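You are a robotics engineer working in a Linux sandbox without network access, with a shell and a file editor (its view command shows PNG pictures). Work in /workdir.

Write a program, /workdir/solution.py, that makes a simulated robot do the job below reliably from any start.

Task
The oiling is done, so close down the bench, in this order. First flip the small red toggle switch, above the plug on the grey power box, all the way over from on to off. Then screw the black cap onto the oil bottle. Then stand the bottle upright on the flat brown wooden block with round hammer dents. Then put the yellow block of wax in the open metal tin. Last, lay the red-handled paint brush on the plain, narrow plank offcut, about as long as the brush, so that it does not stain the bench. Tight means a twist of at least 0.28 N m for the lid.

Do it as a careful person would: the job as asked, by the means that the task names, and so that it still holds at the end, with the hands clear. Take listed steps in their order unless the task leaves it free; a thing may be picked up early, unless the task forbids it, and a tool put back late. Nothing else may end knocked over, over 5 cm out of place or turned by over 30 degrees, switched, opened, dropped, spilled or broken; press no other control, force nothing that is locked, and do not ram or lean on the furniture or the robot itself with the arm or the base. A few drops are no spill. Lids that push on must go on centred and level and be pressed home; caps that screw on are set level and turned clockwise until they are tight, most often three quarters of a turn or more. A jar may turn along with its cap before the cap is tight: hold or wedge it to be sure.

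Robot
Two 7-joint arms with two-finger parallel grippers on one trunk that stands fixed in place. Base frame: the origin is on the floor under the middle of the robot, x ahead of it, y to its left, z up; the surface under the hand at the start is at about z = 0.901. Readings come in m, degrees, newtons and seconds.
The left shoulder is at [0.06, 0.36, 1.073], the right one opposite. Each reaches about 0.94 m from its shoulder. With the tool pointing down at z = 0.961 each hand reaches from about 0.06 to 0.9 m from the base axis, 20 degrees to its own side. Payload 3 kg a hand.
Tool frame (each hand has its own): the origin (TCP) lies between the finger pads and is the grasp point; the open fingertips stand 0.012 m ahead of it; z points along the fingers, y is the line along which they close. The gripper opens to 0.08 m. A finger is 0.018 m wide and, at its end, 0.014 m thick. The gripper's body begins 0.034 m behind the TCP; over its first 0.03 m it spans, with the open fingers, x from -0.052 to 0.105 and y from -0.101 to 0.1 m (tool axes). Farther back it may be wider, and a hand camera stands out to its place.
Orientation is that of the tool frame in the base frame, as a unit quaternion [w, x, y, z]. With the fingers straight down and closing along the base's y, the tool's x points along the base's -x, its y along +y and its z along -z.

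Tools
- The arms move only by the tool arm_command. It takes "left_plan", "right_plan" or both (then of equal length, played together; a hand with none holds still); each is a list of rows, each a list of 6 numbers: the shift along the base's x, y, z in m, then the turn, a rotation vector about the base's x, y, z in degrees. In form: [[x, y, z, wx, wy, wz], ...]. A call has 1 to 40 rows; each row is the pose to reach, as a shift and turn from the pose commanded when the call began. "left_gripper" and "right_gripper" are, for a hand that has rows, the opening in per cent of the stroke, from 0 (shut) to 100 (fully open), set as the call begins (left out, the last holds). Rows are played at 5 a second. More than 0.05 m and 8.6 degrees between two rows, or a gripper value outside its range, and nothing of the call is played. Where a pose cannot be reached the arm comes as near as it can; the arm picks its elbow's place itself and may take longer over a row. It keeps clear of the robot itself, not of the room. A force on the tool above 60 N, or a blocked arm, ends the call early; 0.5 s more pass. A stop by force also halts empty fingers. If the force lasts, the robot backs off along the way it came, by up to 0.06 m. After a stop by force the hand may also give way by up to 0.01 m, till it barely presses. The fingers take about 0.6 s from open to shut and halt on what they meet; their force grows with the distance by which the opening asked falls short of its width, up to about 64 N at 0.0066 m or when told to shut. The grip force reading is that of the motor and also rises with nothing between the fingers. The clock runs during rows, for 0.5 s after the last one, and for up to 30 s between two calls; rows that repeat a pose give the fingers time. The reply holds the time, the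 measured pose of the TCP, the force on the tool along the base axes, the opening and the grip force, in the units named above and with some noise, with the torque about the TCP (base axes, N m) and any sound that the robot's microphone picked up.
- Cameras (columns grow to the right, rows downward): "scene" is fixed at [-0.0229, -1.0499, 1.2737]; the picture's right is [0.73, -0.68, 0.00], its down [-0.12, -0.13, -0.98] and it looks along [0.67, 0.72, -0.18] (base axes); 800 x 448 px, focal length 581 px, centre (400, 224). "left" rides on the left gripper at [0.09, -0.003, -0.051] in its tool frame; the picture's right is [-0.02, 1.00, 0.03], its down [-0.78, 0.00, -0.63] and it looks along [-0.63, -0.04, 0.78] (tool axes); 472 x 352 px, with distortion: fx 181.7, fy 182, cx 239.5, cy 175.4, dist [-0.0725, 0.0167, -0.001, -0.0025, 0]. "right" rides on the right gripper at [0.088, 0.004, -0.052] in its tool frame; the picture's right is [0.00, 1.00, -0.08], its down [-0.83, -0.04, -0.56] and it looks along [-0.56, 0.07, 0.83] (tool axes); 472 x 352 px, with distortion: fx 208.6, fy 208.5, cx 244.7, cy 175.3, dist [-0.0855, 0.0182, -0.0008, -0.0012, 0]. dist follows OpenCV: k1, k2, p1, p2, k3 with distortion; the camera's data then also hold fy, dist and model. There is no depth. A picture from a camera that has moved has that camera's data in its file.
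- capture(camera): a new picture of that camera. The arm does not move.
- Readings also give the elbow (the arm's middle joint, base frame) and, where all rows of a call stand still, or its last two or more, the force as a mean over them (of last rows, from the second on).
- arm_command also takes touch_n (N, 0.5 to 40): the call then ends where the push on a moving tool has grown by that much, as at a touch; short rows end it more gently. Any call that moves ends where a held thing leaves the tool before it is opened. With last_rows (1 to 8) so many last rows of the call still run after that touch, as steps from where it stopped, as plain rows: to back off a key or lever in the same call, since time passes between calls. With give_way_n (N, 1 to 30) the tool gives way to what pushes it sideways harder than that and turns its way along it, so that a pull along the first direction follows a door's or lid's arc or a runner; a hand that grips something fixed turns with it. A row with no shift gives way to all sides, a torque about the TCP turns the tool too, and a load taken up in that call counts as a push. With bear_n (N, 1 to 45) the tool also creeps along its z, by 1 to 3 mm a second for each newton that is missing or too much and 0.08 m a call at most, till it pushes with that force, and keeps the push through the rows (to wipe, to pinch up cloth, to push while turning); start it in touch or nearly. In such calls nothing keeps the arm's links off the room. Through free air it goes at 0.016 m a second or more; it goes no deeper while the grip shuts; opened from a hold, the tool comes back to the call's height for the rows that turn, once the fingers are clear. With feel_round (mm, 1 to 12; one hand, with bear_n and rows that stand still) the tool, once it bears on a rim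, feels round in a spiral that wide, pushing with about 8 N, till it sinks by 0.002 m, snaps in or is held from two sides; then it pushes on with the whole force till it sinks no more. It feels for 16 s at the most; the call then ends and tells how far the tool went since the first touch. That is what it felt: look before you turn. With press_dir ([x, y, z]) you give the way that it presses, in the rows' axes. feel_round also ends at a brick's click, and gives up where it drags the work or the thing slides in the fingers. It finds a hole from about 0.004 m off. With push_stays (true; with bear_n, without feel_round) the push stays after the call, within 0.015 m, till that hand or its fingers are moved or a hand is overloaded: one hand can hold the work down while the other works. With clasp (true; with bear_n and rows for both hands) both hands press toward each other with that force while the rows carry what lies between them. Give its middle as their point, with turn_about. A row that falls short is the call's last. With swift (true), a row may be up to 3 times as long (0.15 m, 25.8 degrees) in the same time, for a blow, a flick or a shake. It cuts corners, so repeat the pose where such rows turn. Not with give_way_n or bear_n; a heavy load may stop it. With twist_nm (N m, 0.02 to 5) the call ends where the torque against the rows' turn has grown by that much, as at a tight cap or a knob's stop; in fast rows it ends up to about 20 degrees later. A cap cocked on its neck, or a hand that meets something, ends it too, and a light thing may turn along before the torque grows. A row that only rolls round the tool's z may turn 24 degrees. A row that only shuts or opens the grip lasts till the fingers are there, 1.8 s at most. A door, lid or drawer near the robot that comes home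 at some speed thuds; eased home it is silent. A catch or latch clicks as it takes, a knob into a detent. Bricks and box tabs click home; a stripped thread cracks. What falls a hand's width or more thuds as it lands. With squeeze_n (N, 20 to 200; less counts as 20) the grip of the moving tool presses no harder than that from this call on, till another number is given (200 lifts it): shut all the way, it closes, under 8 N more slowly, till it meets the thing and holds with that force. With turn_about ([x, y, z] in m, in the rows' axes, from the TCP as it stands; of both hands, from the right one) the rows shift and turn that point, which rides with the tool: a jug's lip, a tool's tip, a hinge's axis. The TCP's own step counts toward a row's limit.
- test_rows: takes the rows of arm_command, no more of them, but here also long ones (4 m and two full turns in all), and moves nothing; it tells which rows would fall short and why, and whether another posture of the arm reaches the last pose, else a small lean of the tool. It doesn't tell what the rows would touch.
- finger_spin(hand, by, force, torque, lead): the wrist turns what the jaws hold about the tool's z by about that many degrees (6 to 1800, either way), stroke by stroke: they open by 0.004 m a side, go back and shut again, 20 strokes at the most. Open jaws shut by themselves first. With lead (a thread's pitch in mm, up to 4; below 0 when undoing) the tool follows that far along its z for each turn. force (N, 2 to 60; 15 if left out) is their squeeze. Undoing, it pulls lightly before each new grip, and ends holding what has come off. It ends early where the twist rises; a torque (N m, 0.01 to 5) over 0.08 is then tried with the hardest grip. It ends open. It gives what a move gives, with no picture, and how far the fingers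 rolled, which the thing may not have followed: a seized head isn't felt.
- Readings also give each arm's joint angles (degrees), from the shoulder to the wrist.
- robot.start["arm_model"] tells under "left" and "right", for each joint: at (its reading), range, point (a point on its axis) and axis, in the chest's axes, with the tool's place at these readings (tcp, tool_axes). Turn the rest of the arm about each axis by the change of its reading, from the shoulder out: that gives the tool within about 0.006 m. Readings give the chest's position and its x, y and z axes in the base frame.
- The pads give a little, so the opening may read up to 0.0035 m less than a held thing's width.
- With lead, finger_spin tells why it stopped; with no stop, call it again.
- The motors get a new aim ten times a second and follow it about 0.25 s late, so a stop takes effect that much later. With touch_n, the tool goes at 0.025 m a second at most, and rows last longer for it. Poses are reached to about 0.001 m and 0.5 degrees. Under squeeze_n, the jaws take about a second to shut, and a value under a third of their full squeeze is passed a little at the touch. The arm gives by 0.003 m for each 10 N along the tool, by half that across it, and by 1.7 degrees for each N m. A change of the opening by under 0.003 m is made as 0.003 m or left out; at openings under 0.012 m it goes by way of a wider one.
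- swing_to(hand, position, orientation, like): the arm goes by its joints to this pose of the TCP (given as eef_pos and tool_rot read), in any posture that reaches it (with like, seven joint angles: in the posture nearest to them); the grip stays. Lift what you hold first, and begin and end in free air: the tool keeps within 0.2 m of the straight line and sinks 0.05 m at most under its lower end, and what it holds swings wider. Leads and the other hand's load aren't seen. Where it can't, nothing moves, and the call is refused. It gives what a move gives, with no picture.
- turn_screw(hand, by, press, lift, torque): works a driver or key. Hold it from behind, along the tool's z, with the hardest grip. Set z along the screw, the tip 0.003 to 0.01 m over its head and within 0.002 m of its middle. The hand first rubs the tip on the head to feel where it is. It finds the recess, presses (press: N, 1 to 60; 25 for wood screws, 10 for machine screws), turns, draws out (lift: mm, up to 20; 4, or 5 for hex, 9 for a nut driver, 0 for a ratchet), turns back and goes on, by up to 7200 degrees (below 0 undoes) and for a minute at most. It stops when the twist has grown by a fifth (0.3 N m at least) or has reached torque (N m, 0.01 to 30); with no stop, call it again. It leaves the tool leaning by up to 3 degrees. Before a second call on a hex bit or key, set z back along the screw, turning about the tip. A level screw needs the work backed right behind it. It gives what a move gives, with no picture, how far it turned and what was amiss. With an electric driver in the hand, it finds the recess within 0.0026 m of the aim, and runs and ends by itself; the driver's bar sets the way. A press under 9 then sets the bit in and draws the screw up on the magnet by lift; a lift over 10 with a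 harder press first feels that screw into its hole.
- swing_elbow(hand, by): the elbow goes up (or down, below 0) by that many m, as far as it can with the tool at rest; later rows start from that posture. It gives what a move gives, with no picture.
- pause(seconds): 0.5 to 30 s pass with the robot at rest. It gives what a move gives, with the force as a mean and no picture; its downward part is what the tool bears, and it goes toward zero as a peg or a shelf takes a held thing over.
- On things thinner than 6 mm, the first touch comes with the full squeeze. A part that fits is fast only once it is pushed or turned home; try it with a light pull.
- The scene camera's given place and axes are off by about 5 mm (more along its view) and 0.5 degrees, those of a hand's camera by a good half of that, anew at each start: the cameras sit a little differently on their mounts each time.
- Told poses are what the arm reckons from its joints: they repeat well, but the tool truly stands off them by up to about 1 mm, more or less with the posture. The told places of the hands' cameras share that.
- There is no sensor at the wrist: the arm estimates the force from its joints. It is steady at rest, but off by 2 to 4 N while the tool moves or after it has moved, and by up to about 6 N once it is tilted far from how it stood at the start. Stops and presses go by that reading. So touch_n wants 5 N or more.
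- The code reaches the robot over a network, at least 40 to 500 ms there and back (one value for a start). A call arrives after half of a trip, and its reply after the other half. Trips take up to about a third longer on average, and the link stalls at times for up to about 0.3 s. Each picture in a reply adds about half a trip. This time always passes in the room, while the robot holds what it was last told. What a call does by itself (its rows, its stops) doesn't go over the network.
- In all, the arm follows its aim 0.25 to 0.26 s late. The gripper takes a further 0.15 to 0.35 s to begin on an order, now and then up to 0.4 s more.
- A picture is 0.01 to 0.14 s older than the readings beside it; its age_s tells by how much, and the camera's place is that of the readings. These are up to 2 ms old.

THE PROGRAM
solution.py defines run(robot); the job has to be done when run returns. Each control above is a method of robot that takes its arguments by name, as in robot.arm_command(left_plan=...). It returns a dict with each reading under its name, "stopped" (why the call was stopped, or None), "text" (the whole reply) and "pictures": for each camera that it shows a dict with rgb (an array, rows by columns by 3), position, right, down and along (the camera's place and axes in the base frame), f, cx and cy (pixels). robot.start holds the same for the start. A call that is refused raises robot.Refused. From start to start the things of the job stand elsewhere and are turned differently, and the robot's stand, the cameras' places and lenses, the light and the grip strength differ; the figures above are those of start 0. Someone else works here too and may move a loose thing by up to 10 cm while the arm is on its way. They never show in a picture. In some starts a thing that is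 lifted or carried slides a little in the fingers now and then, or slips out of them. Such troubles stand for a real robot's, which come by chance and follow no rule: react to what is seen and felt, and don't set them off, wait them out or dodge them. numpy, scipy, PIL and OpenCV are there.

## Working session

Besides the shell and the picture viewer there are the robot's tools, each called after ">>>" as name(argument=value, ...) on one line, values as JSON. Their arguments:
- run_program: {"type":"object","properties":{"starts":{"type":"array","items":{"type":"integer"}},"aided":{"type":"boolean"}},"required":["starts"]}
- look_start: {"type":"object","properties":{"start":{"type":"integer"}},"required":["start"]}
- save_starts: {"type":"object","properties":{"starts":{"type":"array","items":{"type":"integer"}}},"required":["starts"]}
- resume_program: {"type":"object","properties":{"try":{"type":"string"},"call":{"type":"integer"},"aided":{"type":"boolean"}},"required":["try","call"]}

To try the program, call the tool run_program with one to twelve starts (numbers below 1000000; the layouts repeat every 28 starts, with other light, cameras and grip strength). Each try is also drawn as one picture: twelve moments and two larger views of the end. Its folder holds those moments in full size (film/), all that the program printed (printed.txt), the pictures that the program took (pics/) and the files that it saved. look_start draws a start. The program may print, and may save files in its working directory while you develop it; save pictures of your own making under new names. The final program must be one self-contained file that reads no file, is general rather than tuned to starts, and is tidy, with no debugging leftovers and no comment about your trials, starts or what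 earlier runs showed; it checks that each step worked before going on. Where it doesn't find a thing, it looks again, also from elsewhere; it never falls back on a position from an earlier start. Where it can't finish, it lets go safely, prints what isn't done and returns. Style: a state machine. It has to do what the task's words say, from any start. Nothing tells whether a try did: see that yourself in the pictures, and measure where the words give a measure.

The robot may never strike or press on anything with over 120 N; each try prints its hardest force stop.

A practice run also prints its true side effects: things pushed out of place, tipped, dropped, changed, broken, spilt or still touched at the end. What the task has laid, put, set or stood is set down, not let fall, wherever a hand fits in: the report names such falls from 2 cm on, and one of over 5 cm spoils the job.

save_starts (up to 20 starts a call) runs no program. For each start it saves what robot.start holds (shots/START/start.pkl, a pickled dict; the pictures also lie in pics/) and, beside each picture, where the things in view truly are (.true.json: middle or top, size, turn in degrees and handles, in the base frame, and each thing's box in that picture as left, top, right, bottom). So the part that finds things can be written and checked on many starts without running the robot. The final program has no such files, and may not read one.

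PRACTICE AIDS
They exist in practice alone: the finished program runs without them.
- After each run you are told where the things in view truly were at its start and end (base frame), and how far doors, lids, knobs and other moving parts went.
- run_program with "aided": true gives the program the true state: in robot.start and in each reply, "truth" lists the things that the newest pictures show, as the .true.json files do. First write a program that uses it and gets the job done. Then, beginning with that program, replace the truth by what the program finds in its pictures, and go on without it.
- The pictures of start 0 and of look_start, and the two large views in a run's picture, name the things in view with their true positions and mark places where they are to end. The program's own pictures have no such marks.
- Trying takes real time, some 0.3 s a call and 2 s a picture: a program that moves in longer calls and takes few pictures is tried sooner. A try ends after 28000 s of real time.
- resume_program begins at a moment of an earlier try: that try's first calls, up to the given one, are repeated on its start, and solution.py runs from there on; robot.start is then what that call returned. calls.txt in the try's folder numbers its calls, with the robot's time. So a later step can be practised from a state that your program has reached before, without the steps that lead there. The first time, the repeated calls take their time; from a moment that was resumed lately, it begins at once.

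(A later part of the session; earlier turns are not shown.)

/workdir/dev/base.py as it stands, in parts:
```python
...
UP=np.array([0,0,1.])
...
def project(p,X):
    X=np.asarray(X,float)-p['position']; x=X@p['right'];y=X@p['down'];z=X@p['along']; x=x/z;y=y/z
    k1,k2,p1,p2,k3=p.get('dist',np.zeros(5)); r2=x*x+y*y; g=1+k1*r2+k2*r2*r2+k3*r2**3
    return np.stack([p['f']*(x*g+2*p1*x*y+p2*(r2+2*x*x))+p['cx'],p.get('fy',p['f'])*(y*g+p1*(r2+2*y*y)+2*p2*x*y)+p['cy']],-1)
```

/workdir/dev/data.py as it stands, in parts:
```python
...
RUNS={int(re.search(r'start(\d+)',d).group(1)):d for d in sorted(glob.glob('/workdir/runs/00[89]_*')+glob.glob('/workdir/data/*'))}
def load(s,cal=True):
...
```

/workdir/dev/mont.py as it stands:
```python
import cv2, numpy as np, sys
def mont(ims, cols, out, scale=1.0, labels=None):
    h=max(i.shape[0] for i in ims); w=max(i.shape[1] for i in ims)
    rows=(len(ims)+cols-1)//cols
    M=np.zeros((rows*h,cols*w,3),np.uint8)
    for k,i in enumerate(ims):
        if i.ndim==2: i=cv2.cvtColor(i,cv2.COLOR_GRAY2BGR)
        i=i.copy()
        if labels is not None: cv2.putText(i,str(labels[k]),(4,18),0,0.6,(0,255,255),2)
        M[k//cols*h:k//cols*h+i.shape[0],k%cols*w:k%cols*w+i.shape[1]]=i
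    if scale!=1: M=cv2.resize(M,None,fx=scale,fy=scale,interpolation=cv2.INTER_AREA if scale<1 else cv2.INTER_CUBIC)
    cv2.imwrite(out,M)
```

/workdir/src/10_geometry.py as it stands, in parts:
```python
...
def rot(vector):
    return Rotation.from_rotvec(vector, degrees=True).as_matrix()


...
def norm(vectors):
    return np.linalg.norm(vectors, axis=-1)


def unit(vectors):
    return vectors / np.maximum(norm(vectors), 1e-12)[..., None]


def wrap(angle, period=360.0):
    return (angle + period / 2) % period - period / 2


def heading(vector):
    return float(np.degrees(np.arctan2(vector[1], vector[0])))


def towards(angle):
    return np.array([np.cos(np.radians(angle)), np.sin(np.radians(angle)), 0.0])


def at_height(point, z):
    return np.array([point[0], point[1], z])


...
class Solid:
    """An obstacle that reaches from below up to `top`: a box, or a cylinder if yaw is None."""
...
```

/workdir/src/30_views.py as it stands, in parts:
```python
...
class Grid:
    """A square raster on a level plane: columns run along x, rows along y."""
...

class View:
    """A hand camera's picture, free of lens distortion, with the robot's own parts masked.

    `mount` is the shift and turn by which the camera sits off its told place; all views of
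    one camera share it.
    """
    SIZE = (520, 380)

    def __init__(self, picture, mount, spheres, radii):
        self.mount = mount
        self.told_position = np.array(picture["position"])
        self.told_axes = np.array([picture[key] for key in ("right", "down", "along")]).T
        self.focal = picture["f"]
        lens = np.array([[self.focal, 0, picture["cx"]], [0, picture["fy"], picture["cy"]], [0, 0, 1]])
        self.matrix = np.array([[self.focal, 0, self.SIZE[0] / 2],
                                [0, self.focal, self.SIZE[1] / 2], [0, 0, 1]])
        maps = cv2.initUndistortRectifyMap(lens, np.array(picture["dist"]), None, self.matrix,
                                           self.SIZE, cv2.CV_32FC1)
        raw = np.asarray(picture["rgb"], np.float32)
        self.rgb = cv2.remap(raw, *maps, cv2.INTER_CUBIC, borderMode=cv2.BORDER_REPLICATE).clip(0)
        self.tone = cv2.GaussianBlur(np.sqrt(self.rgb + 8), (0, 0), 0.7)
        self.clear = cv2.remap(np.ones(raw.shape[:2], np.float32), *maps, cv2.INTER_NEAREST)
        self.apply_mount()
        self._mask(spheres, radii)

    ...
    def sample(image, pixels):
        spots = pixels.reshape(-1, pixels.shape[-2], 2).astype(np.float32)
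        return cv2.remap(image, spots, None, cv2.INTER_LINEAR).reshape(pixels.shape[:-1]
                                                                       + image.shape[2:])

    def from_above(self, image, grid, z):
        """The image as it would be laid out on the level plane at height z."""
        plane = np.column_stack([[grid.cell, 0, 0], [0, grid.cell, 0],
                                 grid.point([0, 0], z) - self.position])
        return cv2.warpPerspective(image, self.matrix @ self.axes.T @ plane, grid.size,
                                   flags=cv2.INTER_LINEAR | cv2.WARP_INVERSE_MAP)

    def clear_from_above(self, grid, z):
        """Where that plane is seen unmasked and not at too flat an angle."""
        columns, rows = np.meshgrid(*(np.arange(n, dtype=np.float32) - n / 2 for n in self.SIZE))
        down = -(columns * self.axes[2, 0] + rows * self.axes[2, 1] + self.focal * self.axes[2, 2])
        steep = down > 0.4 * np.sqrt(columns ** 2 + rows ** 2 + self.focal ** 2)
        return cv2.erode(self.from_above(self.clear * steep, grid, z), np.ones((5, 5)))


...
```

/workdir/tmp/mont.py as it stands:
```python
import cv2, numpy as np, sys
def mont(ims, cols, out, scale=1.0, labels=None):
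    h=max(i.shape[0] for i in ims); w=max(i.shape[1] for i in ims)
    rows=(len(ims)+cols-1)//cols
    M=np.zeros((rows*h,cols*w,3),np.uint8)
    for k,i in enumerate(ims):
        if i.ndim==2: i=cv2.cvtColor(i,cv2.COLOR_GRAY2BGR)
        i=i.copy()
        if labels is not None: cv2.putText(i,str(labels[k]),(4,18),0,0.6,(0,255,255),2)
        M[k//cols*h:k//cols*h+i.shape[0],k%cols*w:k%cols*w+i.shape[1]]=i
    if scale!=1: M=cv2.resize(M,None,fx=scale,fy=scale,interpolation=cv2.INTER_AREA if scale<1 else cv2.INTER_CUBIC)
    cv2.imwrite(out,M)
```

View /workdir/tmp/a.png

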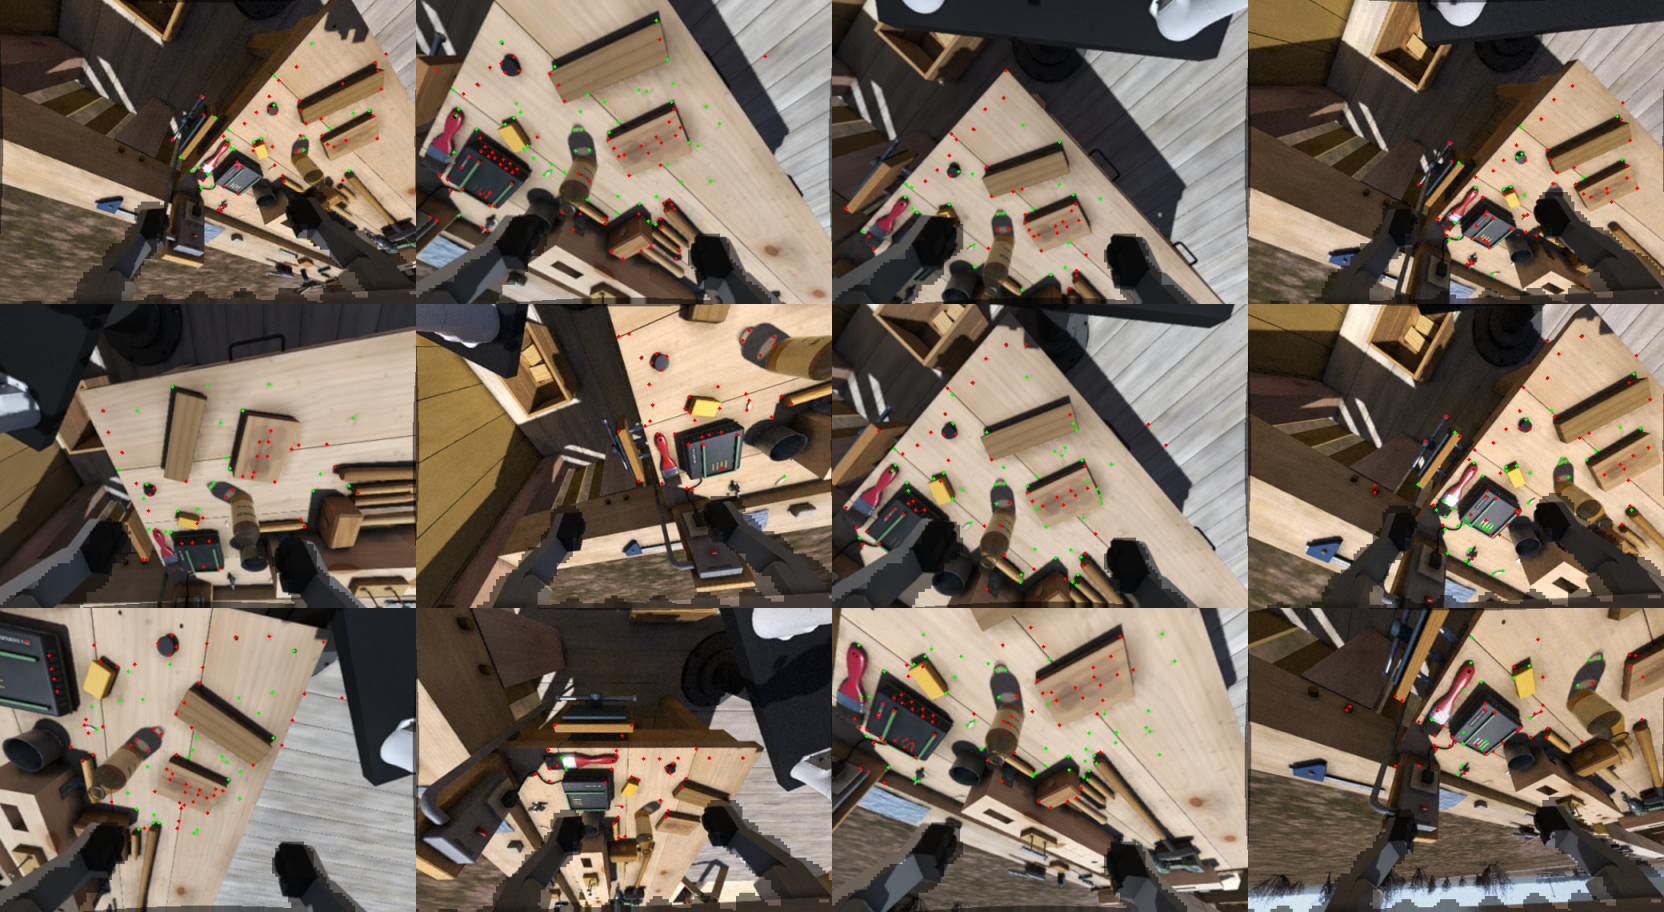

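```bash
cd /workdir; cat > tmp/a.py <<'E'
exec(open('/workdir/dev/data.py').read())
import base
def plane(o,a,b,ra,rb,s):
    A,B=np.meshgrid(np.arange(ra[0],ra[1],1/s),np.arange(rb[0],rb[1],1/s))
    return o+A[...,None]*1e-3*a+B[...,None]*1e-3*b
def ticks(im,ra,rb,s):
    im=(255*(im/255.).clip(0,1)**0.6).astype('u1')[...,::-1].copy()
    for x in range(ra[0],ra[1],10):
        for y in range(rb[0],rb[1],10): cv2.circle(im,(int((x-ra[0])*s),int((y-rb[0])*s)),2 if x%50==0 and y%50==0 else 1,(255,0,0) if x==0 or y==0 else (0,255,0),-1)
    return im
spec={'brush':((-120,120),(-40,40),2.5),'tin':((-60,60),(-60,60),3.5),'charger':((-90,90),(-90,90),2.4),'box':((-80,80),(-150,90),2),'beam':((-110,110),(-290,0),1.6),'ring':((-30,30),(-30,30),6),'bottle':((-50,50),(-180,10),2.5),'lever':((-60,90),(-90,100),2.5)}
acc={k:[] for k in spec}
for s in sorted(RUNS):
    V,T,z,m,mid=load(s); z=T['open tin']['foot_top_z'][0]
    sw=T['power switch']; piv=np.array(sw['pivot']); vv=unit(np.array(sw['axis'])); u=np.cross(vv,UP)
    def add(k,o,a,b,tag):
        X=plane(o,a,b,*spec[k])
        for v in V:
            if v.tag==tag: acc[k].append(v.sample(v.rgb,v.project(X)).clip(0,255).astype('u1'))
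    t=T['paint brush']; add('brush',at_height(t['centre'],z+0.01),towards(t['yaw']),towards(t['yaw']+90),'paint brush')
    t=T['open tin']; add('tin',at_height(t['centre'],z+0.062),towards(t['yaw']),towards(t['yaw']+90),'open tin')
    t=T['battery charger']; add('charger',at_height(t['centre'],z+0.05),towards(t['yaw']),towards(t['yaw']+90),'paint brush')
    add('box',piv,-vv,UP,'power switch')
    t=T['linseed oil bottle']; add('ring',at_height(t['centre'],z+0.153),u,vv,'linseed oil bottle')
    if 'second timber screw' in T:
        c=np.array(T['second timber screw']['centre']); add('beam',at_height(c,z+0.12),u,vv,'open tin'); ch=np.array(T['battery charger']['centre'])
        print(s,'screw',1e3*np.array([(c-piv)@u,(c-piv)@vv]),'charger',1e3*np.array([(ch-piv)@u,(ch-piv)@vv]),round(T['battery charger']['yaw']-heading(u)),'tin',1e3*np.array([(T['open tin']['centre']-piv)@u,(T['open tin']['centre']-piv)@vv]),round(piv[2]-z,3))
P=pickle.load(open('runs/004_start0/pics.pkl','rb'))
p=P[0]; acc['bottle']=[View.sample(p['rgb'],base.project(p,plane(np.array([0.524,-0.356,0.901]),p['right'],-UP,*spec['bottle']))-0.5)]
acc['lever']=[View.sample(p['rgb'],base.project(p,plane(np.array([0.718,-0.751,1.101]),towards(-50),-UP,*spec['lever']))-0.5)]
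I={k:ticks(np.median(a,0),*spec[k]) for k,a in acc.items()}
def row(ks):
    h=max(I[k].shape[0] for k in ks); return np.hstack([np.pad(I[k],((0,h-I[k].shape[0]),(0,5),(0,0))) for k in ks])
mont([row(['brush','tin','charger']),row(['box','beam','ring','bottle','lever'])],1,'tmp/a.png')
E
python3 tmp/a.py
```

```text
1 screw [-177.3367  540.6142] charger [-208.3269   79.8055] 0 tin [-179.2686  225.8932] 0.2
2 screw [-180.5831  539.1176] charger [-208.2945   79.8648] 0 tin [-112.3211  263.7972] 0.2
3 screw [-180.3247  538.6771] charger [-208.929    78.7316] 0 tin [-97.2186 230.3423] 0.2
4 screw [-176.8704  540.5468] charger [-207.6866   80.2639] 0 tin [-172.3625  257.2842] 0.2
5 screw [-178.3811  540.893 ] charger [-207.9496   80.056 ] 0 tin [-189.9705  255.9672] 0.2
6 screw [-178.618   539.8163] charger [-207.8368   80.1302] 0 tin [-180.7285  263.9947] 0.2
9 screw [-177.6993  540.1073] charger [-208.2334   80.4415] 0 tin [-241.0839  261.5101] 0.2
11 screw [-178.4731  540.0198] charger [-209.0036   80.0405] 0 tin [-232.8326  254.5604] 0.2
13 screw [-178.4837  540.4291] charger [-208.4317   80.0888] 0 tin [-413.5916  361.9654] 0.2
15 screw [-176.0001  540.2851] charger [-207.7005   80.9289] 0 tin [-204.6444  268.1151] 0.2
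19 screw [-179.0513  539.8802] charger [-208.7211   79.6273] 0 tin [-195.51    225.8514] 0.2
21 screw [-175.4395  540.7125] charger [-207.218    80.7819] -1 tin [-173.6053  262.6808] 0.2
22 screw [-175.2311  540.9243] charger [-207.7005   80.9289] 0 tin [-93.7828 253.6332] 0.2
25 screw [-176.4212  541.2629] charger [-207.8196   80.926 ] 0 tin [-351.9924   97.4851] 0.2
```

View /workdir/tmp/a.png

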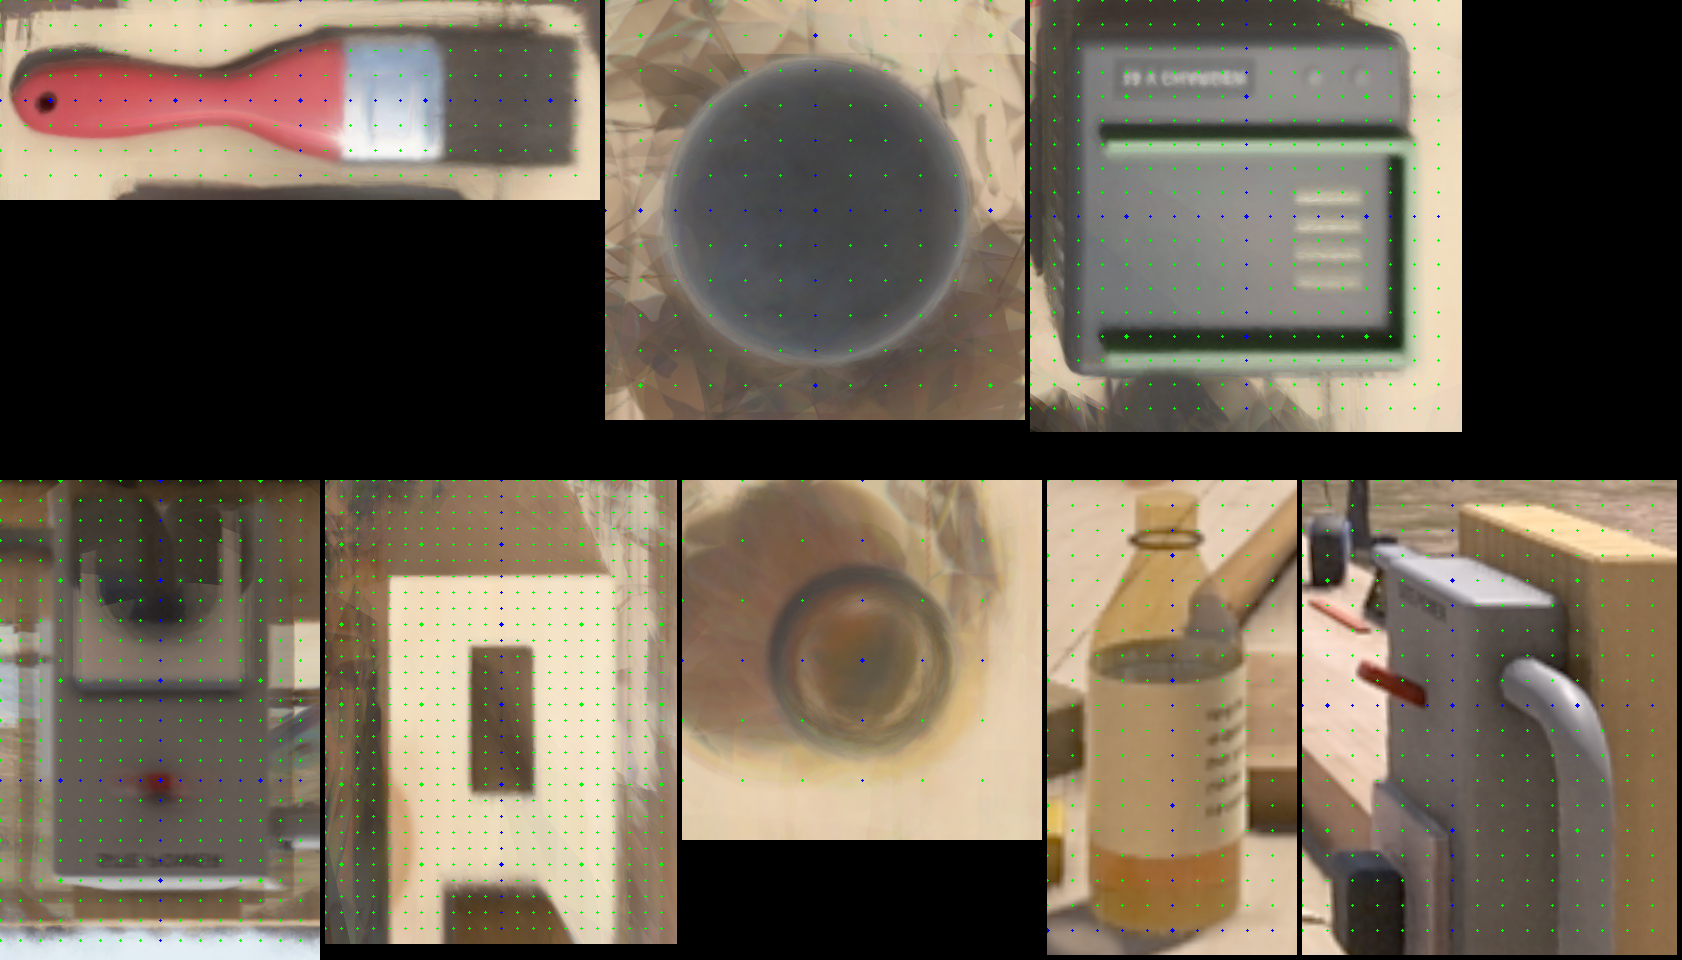

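```bash
cd /workdir
python3 - <<'E'
s=open('/workdir/src/30_views.py').read()
s=s.replace('''class View:
''','''def ramp(values, low, high):
    return np.clip((values - low) / (high - low), 0, 1)


def edge_field(tone):
    """Steps and thin dark lines, whatever their contrast, as vectors of the doubled angle."""
    dx, dy = (cv2.Sobel(tone, -1, i, 1 - i, scale=1 / 8) for i in (1, 0))
    mix = np.full((1, 3), 1 / 3)
    xx, xy, yy, grey = (cv2.transform(image, mix) for image in (dx * dx, dx * dy, dy * dy, tone))
    contrast = cv2.dilate(xx + yy, np.ones((3, 3))) + 0.1 ** 2
    hxx, hxy, hyy = (cv2.Sobel(grey, -1, i, 2 - i, scale=1 / 4) for i in (2, 1, 0))
    valley = (hxx + hyy > 0) / np.sqrt((hxx - hyy) ** 2 + 4 * hxy ** 2 + 4 * (xx + yy) + 0.25 ** 2)
    return cv2.merge([(xx - yy) / contrast, 2 * xy / contrast,
                      (hxx - hyy) * valley, 2 * hxy * valley])


def colour_masks(rgb):
    red, green, blue = cv2.split(cv2.GaussianBlur(rgb, (0, 0), 0.7))
    total = red + green + blue + 25
    return {"red": ramp((red - green - np.maximum(green - blue, 0)) / total, 0.08, 0.22),
            "yellow": ramp((green - blue - 0.5 * np.abs(red - green)) / total, 0.09, 0.18),
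            "green": ramp((green - np.maximum(red, blue)) / total, 0.0, 0.04),
            "grey": ramp((red - blue) / total, 0.13, 0.06),
            "wood": ramp((red - blue) / total, 0.02, 0.07),
            "dark": ramp(total, 230, 130)}


class View:
''')
s=s.replace('''        self.clear = cv2.remap(''','''        self.field, self.colours = edge_field(self.tone), colour_masks(self.rgb)
        self.clear = cv2.remap(''')
open('/workdir/src/30_views.py','w').write(s)
E
cat > src/40_shapes.py <<'E'
# ------------------------------------------------------------------------------------ shapes
#
# An outline is an array of samples: point, tangent, the normals of the two faces that meet
# there, and the kind of edge. A shape's origin is the middle of its foot.

STEP, DARK_LINE, SILHOUETTE = 0, 1, 2

CAP_RADIUS, CAP_HEIGHT = 0.016, 0.016
BOTTLE_RADIUS, BOTTLE_HEIGHT, CAPPED_HEIGHT = 0.032, 0.168, 0.173
TIN_RADIUS, TIN_BORE, TIN_HEIGHT, TIN_FLOOR = 0.0425, 0.0405, 0.062, 0.004
WAX_SIZE = np.array([0.065, 0.040, 0.024])
BLOCK_SIZE = np.array([0.161, 0.111, 0.025])
OFFCUT_SIZE = np.array([0.235, 0.068, 0.034])
BRUSH_SIZE = np.array([0.220, 0.051, 0.017])
LEVER_HEIGHT, LEVER_LENGTH, LEVER_THROW = 0.200, 0.030, 25.0


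def segment(a, b, faces=(UP, UP), kind=STEP, count=None):
    a, b = np.array(a, float), np.array(b, float)
    count = count or int(np.clip(norm(b - a) / 0.008, 2, 12))
    return np.array([[*(a + t * (b - a)), *unit(b - a), *faces[0], *faces[1], kind]
                     for t in (np.arange(count) + 0.5) / count])


def polyline(corners, face=UP):
    return np.vstack([segment(a, b, (face, face)) for a, b in zip(corners, corners[1:])])


def circle(radius, z, on_wall=False, kind=STEP, count=32):
    return np.array([[*(radius * towards(a) + z * UP), *towards(a + 90),
                      *np.tile(towards(a) if on_wall else UP, 2), kind]
                     for a in np.arange(count) * 360 / count])


def flanks(radius, low, high, count):
    return np.vstack([segment(radius * towards(a) + low * UP, radius * towards(a) + high * UP,
                              (towards(a - 5), towards(a + 5)), SILHOUETTE, count)
                      for a in range(0, 360, 10)])


def box_outline(size):
    axes, parts = np.eye(3), []
    for (i, j, k), a, b in itertools.product(((0, 1, 2), (1, 2, 0), (2, 0, 1)), (-1, 1), (-1, 1)):
        middle = (a * axes[j] + b * axes[k] + UP) * size / 2
        parts.append(segment(middle - axes[i] * size / 2, middle + axes[i] * size / 2,
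                             (a * axes[j], b * axes[k])))
    return np.vstack(parts)


def lattice(xs, ys, zs):
    return np.array(list(itertools.product(xs, ys, zs)), float)


@dataclass(eq=False)
class Shape:
    """What a thing looks like and how much room it takes."""
    outline: np.ndarray
    patches: list           # (colour, points that show it); "not ..." for points that don't
    level: float            # height of the part by which it is first spotted
    solids: list            # (x, y, top, half sizes); one half size makes a cylinder
    period: float = 0.0     # turn after which it looks the same; 0 if round
    scales: tuple = (1.0,)
    least: float = 0.3      # the lowest score that counts as seen


def box_shape(size, colour, **options):
    inside = lattice((-0.3, 0, 0.3), (-0.25, 0.25), (1,)) * size
    return Shape(box_outline(size), [(colour, inside)], size[2],
                 [(0, 0, size[2], size[:2] / 2)], 180, **options)


def cap_shape(foot):
    top = foot + CAP_HEIGHT
    outline = [circle(CAP_RADIUS - 0.0005, top), circle(CAP_RADIUS, foot, on_wall=True),
               flanks(CAP_RADIUS, foot, top, 3)]
    patches = [("grey", circle(0.008, top, count=6)[:, :3]), ("dark", lattice([0], [0], [foot]))]
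    return Shape(np.vstack(outline), patches, top, [(0, 0, top, (CAP_RADIUS,))])


def bottle_shape(capped):
    body = [flanks(BOTTLE_RADIUS - 0.0005, 0.01, 0.105, 6), circle(0.031, 0.105, count=16),
            circle(0.0315, 0.033, on_wall=True, count=16)]
    solids = [(0, 0, 0.118, (BOTTLE_RADIUS,)), (0, 0, 0.135, (0.026,)),
              (0, 0, CAPPED_HEIGHT, (0.018,))]
    if capped:
        cap = cap_shape(CAPPED_HEIGHT - CAP_HEIGHT)
        return Shape(np.vstack([cap.outline, *body]), cap.patches, cap.level, solids)
    collar = circle(0.014, 0.153, kind=DARK_LINE, count=40)
    return Shape(np.vstack([collar, *body]), [("wood", lattice([0], [0], [0.03, 0.06]))], 0.153, solids)


def tin_shape():
    outline = [circle(TIN_RADIUS, TIN_HEIGHT, count=48), circle(TIN_BORE, TIN_HEIGHT, count=24),
               circle(TIN_RADIUS, 0, on_wall=True), flanks(TIN_RADIUS - 0.0005, 0, TIN_HEIGHT, 5)]
    return Shape(np.vstack(outline), [("grey", circle(0.028, TIN_HEIGHT, count=10)[:, :3])],
                 TIN_HEIGHT, [(0, 0, TIN_HEIGHT, (TIN_RADIUS + 0.001,))])


def brush_shape():
    z = BRUSH_SIZE[2] / 2 + 0.001
    side = [(-0.110, 0.005), (-0.099, 0.0135), (-0.078, 0.015), (-0.035, 0.0095),
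            (-0.018, 0.013), (0.017, 0.025), (0.109, 0.025)]
    corners = [(x, y, z) for x, y in side] + [(x, -y, z) for x, y in side[::-1]]
    outline = [polyline(corners + corners[:1])]
    outline += [segment((x, -0.022, 0.016), (x, 0.022, 0.016)) for x in (0.017, 0.057)]
    handle = lattice((-0.09, -0.07, -0.05, -0.03, -0.01, 0.008), (-0.005, 0.005), [z])
    head = lattice((0.03, 0.07, 0.095), (-0.012, 0.012), [z])
    return Shape(np.vstack(outline), [("red", handle), ("grey", head)], z,
                 [(-0.06, 0, 0.017, (0.05, 0.015)), (0.05, 0, 0.017, (0.06, 0.026))], 360)


def charger_shape():
    rails = polyline([(-0.055, -0.030, 0.054), (0.067, -0.030, 0.054),
                      (0.067, 0.058, 0.054), (-0.055, 0.058, 0.054)])
    top = lattice((-0.04, 0), (-0.055, 0, 0.03), [0.054])
    return Shape(box_outline(np.array([0.146, 0.146, 0.042])),
                 [("green", rails[:, :3]), ("not green", top), ("grey", top)], 0.054,
                 [(0, 0, 0.046, (0.075, 0.075)), (0.005, 0.014, 0.054, (0.066, 0.049))], 360)


def beam_shape():
    """The end of the timber that lies along the bench, with its mortise; x runs along it."""
    top = 0.12
    end = [(0.18, -0.07, top), (0, -0.07, top), (0, 0.07, top), (0.18, 0.07, top)]
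    mortise = [(0.044, -0.019, top), (0.044, 0.019, top), (0.136, 0.019, top), (0.136, -0.019, top)]
    return Shape(np.vstack([polyline(end), polyline(mortise + mortise[:1])]),
                 [("dark", lattice((0.06, 0.09, 0.12), [0], [top])),
                  ("not dark", lattice((0.02, 0.09, 0.16), (-0.045, 0.045), [top]))], top,
                 [(0.4, 0, top, (0.4, 0.07)), (0.26, 0, 0.195, (0.07, 0.03)),
                  (0.45, 0.13, 0.072, (0.3, 0.07))], 360)


def lever_axis(angle, shares):
    return LEVER_HEIGHT * UP - np.outer(shares, LEVER_LENGTH * rot([0, angle, 0])[:, 0])


def power_box_shape(angle):
    """The box on its post, x pointing into its face, with the lever `angle` above level."""
    front = [-1.0, 0, 0]
    face = [(0, -0.052, 0.09), (0, -0.052, 0.248), (0, 0.052, 0.248), (0, 0.052, 0.09)]
    socket = [(-0.009, -0.042, 0.09), (-0.009, -0.042, 0.155),
              (-0.009, 0.042, 0.155), (-0.009, 0.042, 0.09)]
    lever = box_outline(np.array([LEVER_LENGTH, 0.011, 0.008]))
    lever[:, :3] -= [LEVER_LENGTH / 2, 0, 0.004]
    lever[:, :12] = (lever[:, :12].reshape(-1, 3) @ rot([0, angle, 0]).T).reshape(-1, 12)
    lever[:, 2] += LEVER_HEIGHT
    red = lever_axis(angle, (0.4, 0.6, 0.8))
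    beside = lattice([0], (-0.035, 0.035), (0.18, 0.2, 0.225))
    return Shape(np.vstack([polyline(face, front), polyline(socket, front), lever]),
                 [("red", red), ("not red", beside), ("grey", beside)], red[1, 2],
                 [(0.025, 0, 0.25, (0.025, 0.054)), (0.07, 0, 0.272, (0.025, 0.072)),
                  (0.022, -0.075, 0.23, (0.012, 0.025)), (-0.02, 0, 0.14, (0.02, 0.022)),
                  (-0.005, 0, 0.158, (0.006, 0.044))], 360)


SHAPES = {"power box": power_box_shape(LEVER_THROW), "cap": cap_shape(0),
          "bottle": bottle_shape(capped=False), "tin": tin_shape(), "brush": brush_shape(),
          "wax": box_shape(WAX_SIZE, "yellow"),
          "block": box_shape(BLOCK_SIZE, "wood", scales=(0.94, 1.0, 1.06)),
          "offcut": box_shape(OFFCUT_SIZE, "wood", scales=(0.94, 1.0, 1.06)),
          "charger": charger_shape(), "beam": beam_shape()}


E
cat > src/50_find.py <<'E'
# ---------------------------------------------------------------------------- finding things


@dataclass(eq=False)
class Thing:
    """A shape at a place."""
    shape: Shape
    position: np.ndarray
    axes: np.ndarray
    scale: float = 1.0
    score: float = 0.0

    @property
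    def yaw(self):
        return heading(self.axes[:, 0])

    def point(self, local):
        return self.position + self.scale * np.asarray(local) @ self.axes.T

    def solids(self):
        return [Solid(self.point([x, y, top]), self.scale * np.array(half),
                      self.yaw if len(half) == 2 else None) for x, y, top, half in self.shape.solids]


class Evidence:
    """Rates places close to a guess by how well the shape's edges and colours fit the views."""

    def __init__(self, guess, views):
        self.shape, self.parts = guess.shape, []
        outline = guess.shape.outline
        points, kind = guess.point(outline[:, :3]), outline[:, 12]
        for view in views:
            eye = unit(view.position - points) @ guess.axes
            first, second = ((eye * outline[:, i:i + 3]).sum(axis=1) for i in (6, 9))
            shown = np.where(kind == SILHOUETTE, first * second < 0, np.maximum(first, second) > 0.12)
            pixels = view.project(points)
            run = view.project(guess.point(outline[:, :3] + 1e-3 * outline[:, 3:6])) - pixels
            seen = shown & (view.sample(view.clear, pixels) > 0.99)
            if seen.sum() < max(0.3 * shown.sum(), 6):
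                continue
            doubled = -(unit(run[seen]) @ [1, 1j]) ** 2
            wanted = np.column_stack([doubled.real, doubled.imag])
            dark = (kind[seen] == DARK_LINE)[:, None]
            weight = view.focal / norm(view.position - points).mean() / shown.sum()
            self.parts.append((view, outline[seen, :3], np.hstack([wanted * ~dark, wanted * dark]), weight))

    def rate(self, things):
        positions = np.array([thing.position for thing in things])[:, None]
        frames = np.array([thing.scale * thing.axes.T for thing in things])
        edges, total = np.zeros(len(things)), 1e-9
        for view, points, wanted, weight in self.parts:
            field = view.sample(view.field, view.project(positions + points @ frames))
            edges += weight * (field * wanted).sum(axis=(1, 2))
            total += weight * len(points)
        return edges / total

    def colours(self, thing):
        """The geometric mean, over the shape's patches, of the share that has the right colour."""
        shares = []
        for colour, points in self.shape.patches:
            right = total = 1e-9
            for view, *_ in self.parts:
                pixels = view.project(thing.point(points))
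                clear = view.sample(view.clear, pixels)
                found = view.sample(view.colours[colour.split()[-1]], pixels)
                right += (clear * (1 - found if colour.startswith("not") else found)).sum()
                total += clear.sum()
            shares.append(right / total)
        return float(np.prod(shares) ** (1 / len(shares)))


def refine(guess, views, step=0.003, shifts=(0, 1), turns=None):
    """Climb to the best fit, shifting along and turning about the thing's own given axes."""
    shape, axes = guess.shape, np.eye(3)
    size = norm(np.ptp(shape.outline[:, :2], axis=0)) / 2
    if turns is None:
        turns = (2,) if shape.period else ()
    evidence, best, edges = Evidence(guess, views), guess, 0.0
    for _ in range(22):
        options = [best]
        for amount in (-step, -step / 3, step / 3, step):
            options += [replace(best, position=best.position + amount * best.axes[:, i]) for i in shifts]
            options += [replace(best, axes=best.axes @ rot(np.degrees(amount / size) * axes[i]))
                        for i in turns]
            if len(shape.scales) > 1:
                options.append(replace(best, scale=np.clip(best.scale + amount / size, 0.89, 1.11)))
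        rates = evidence.rate(options)
        best, edges = options[rates.argmax()], rates.max()
        if rates.argmax() == 0:
            step /= 3
            if step < 2e-4:
                break
    return replace(best, score=edges * evidence.colours(best))


def candidates(shape, views, grid, foot, count):
    """Rough places where the views, laid on the plane of the shape's level, agree with it."""
    z, margin = foot + shape.level, int(0.21 / grid.cell)
    patches = [(colour, points) for colour, points in shape.patches
               if np.abs(points[:, 2] - shape.level).max() < 0.03]
    layers, cover = np.zeros(grid.size + (4 + len(patches),), np.float32), 0.15 * len(views)
    for view in views:
        clear = view.clear_from_above(grid, z)[..., None]
        maps = [view.from_above(view.colours[colour.split()[-1]], grid, z) for colour, _ in patches]
        layers += clear * np.dstack([edge_field(view.from_above(view.tone, grid, z)), *maps])
        cover = cover + clear
    layers = [np.pad(cv2.GaussianBlur(layer, (0, 0), 0.6), margin) for layer in cv2.split(layers / cover)]
    outline = shape.outline[(np.abs(shape.outline[:, 2] - shape.level) < 1e-4)
                            & (np.abs(shape.outline[:, 5]) < 0.1)]
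    variants = list(itertools.product(np.arange(0, shape.period or 1, 4.0), shape.scales))
    best, which = np.full(grid.size, -9, np.float32), np.zeros(grid.size, int)
    for index, (yaw, scale) in enumerate(variants):
        turn = rot(yaw * UP)[:2].T
        doubled = -(outline[:, 3:6] @ turn @ [1, 1j]) ** 2 / max(len(outline), 1)
        terms = [(2 * int(row[12]) + i, row[:3], weight) for row, both in zip(outline, doubled)
                 for i, weight in enumerate((both.real, both.imag))]
        terms += [(4 + i, point, (-0.25 if colour.startswith("not") else 0.25) / len(points))
                  for i, (colour, points) in enumerate(patches) for point in points]
        total = np.zeros(grid.size, np.float32)
        for layer, point, weight in terms:
            x, y = margin + np.rint(scale * point @ turn / grid.cell).astype(int)
            cv2.scaleAdd(layers[layer][y:y + len(total), x:x + len(total)], weight, total, total)
        which[total > best] = index
        best = np.maximum(best, total)
    found = []
    for _ in range(count):
        _, _, _, (x, y) = cv2.minMaxLoc(best)
        yaw, scale = variants[which[y, x]]
        found.append(Thing(shape, grid.point([x, y], foot), rot(yaw * UP), scale))
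        cv2.circle(best, (x, y), int(0.012 / grid.cell), -9, -1)
    return found


def search(shape, views, centre, reach, foot):
    """The fits of a shape standing at height `foot` around a centre, the best first."""
    grid = Grid(centre, reach, 0.003 if reach > 0.25 else 0.002)
    fits = [refine(guess, views) for guess in candidates(shape, views, grid, foot, 6)]
    return sorted(fits, key=lambda fit: -fit.score)


E
cat >> dev/data.py <<'E'
NAMES={'cap':'lid','bottle':'linseed oil bottle','tin':'open tin','brush':'paint brush','wax':'beeswax block','block':'striking block','offcut':'wood offcut','charger':'battery charger','power box':'power switch','beam':'open tin'}
def true_thing(n,T,z):
    sw=T['power switch']; piv=np.array(sw['pivot']); v=unit(np.array(sw['axis'])); u=np.cross(v,UP)
    if n=='power box': return Thing(SHAPES[n],at_height(piv,z),rot(heading(u)*UP))
    if n=='beam': return Thing(SHAPES[n],at_height(piv-0.178*u+0.31*v,z),rot(heading(v)*UP))
    t=T[NAMES[n]]; sc={'block':t['size'][1]/0.161,'offcut':t['size'][0]/0.235}.get(n,1)
    return Thing(SHAPES[n],at_height(t['centre'],z),rot((t['yaw']+90*(n=='block'))*UP),sc)
E
cat > dev/t_survey.py <<'E'
exec(open('/workdir/dev/data.py').read())
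from multiprocessing import Pool
names=sys.argv[1:] or list(SHAPES)
def f(s):
    V,T,z,m,mid=load(s); S=[v for v in V if v.tag=='survey']; out={}
    for n in names:
        t=time.time(); tt=true_thing(n,T,z)
        F=search(SHAPES[n],S,np.array([0.65,mid]),0.62,z)
        good=[a for a in F if norm(a.position-tt.position)<0.012]; bad=[a for a in F if norm(a.position-tt.position)>=0.012]
        g=good[0] if good else None
        out[n]=(g.score if g else -refine(tt,S).score,bad[0].score if bad else 0,1e3*norm(g.position-tt.position) if g else 99,abs(wrap(g.yaw-tt.yaw,SHAPES[n].period)) if g and SHAPES[n].period else 0,time.time()-t)
    return out
O=Pool(2).map(f,sorted(RUNS))
print(' '*8,*['%3d'%s for s in sorted(RUNS)])
for n in names:
    a=np.array([o[n] for o in O]); print(n,'time %.1f'%a[:,4].mean(),'err mean %.1f max %.1f yaw max %.1f'%(a[:,2].mean(),a[:,2].max(),a[:,3].max()))
    for k,l in enumerate(['true','false']): print('%8s'%l,*['%3d'%(100*x) for x in a[:,k]])
E
time python3 dev/t_survey.py
```

```text
           1   2   3   4   5   6   9  11  13  15  19  21  22  25
power box time 0.2 err mean 37.0 max 99.0 yaw max 34.3
    true -49 -44  18 -43  40  46 -45  42  38  13  45  48  44 -42
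   false   0   1   9   1  10   8   0   6  12  11  10  10   5   5
cap time 0.2 err mean 1.1 max 2.2 yaw max 0.0
    true  33  14  32  29  33  31  35  28  36  36  42  26  38  14
   false  19  16   9  18  15  20  22  17  13  10  14  21  20  19
bottle time 0.1 err mean 1.4 max 2.5 yaw max 0.0
    true  40  41  44  42  29  42  37  32  39  40  40  41  43  38
   false  10   8   9  12   6   8   8  13   7   8   6   9  13   7
tin time 0.2 err mean 1.3 max 3.3 yaw max 0.0
    true  49  42  56  49  48  46  44  43  47  48  47  48  50  40
   false  16  16  17  19  17  17  17  17  18  17  19  18  17  18
brush time 0.5 err mean 2.9 max 4.5 yaw max 1.1
    true  41  34  43  42  38  45  49  32  39  45  46  39  40  41
   false   0  13  14   0   0   0  16   9  13  14   0  14  15   0
wax time 0.2 err mean 1.2 max 2.0 yaw max 1.7
    true  30  37  41  30  26  46  21  45  35  34  25  37  19  26
   false   9   0   0   1   0  12   0   0   9  10   6  13   4   0
block time 0.6 err mean 1.2 max 2.4 yaw max 0.6
    true  56  49  51  50  56  51  44  50  50  46  51  54  49  61
   false  31  41  37  38  41  28  39  34  32  37  46  41  33  36
offcut time 0.5 err mean 1.0 max 2.6 yaw max 0.5
    true  61  59  70  52  62  58  66  57  61  63  56  44  60  52
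   false  31  36  40  32  40  42  33  33  33  33  30  29  37  35
charger time 0.3 err mean 2.9 max 4.9 yaw max 1.0
    true  33  40  33  41  33  33  26  28  33  36  39  40  29  36
   false  24  28  24  26  23  23  19  20  22  24  13  27  21  19
beam time 0.6 err mean 1.9 max 4.6 yaw max 0.7
    true  57  54  59  52  58  59  58  61  61  64  59  61  66  62
   false  48  45  49  47  48  47  49  53  51  49  48  53  56  54
real	0m30.873s
user	0m53.140s
sys	0m0.663s
```

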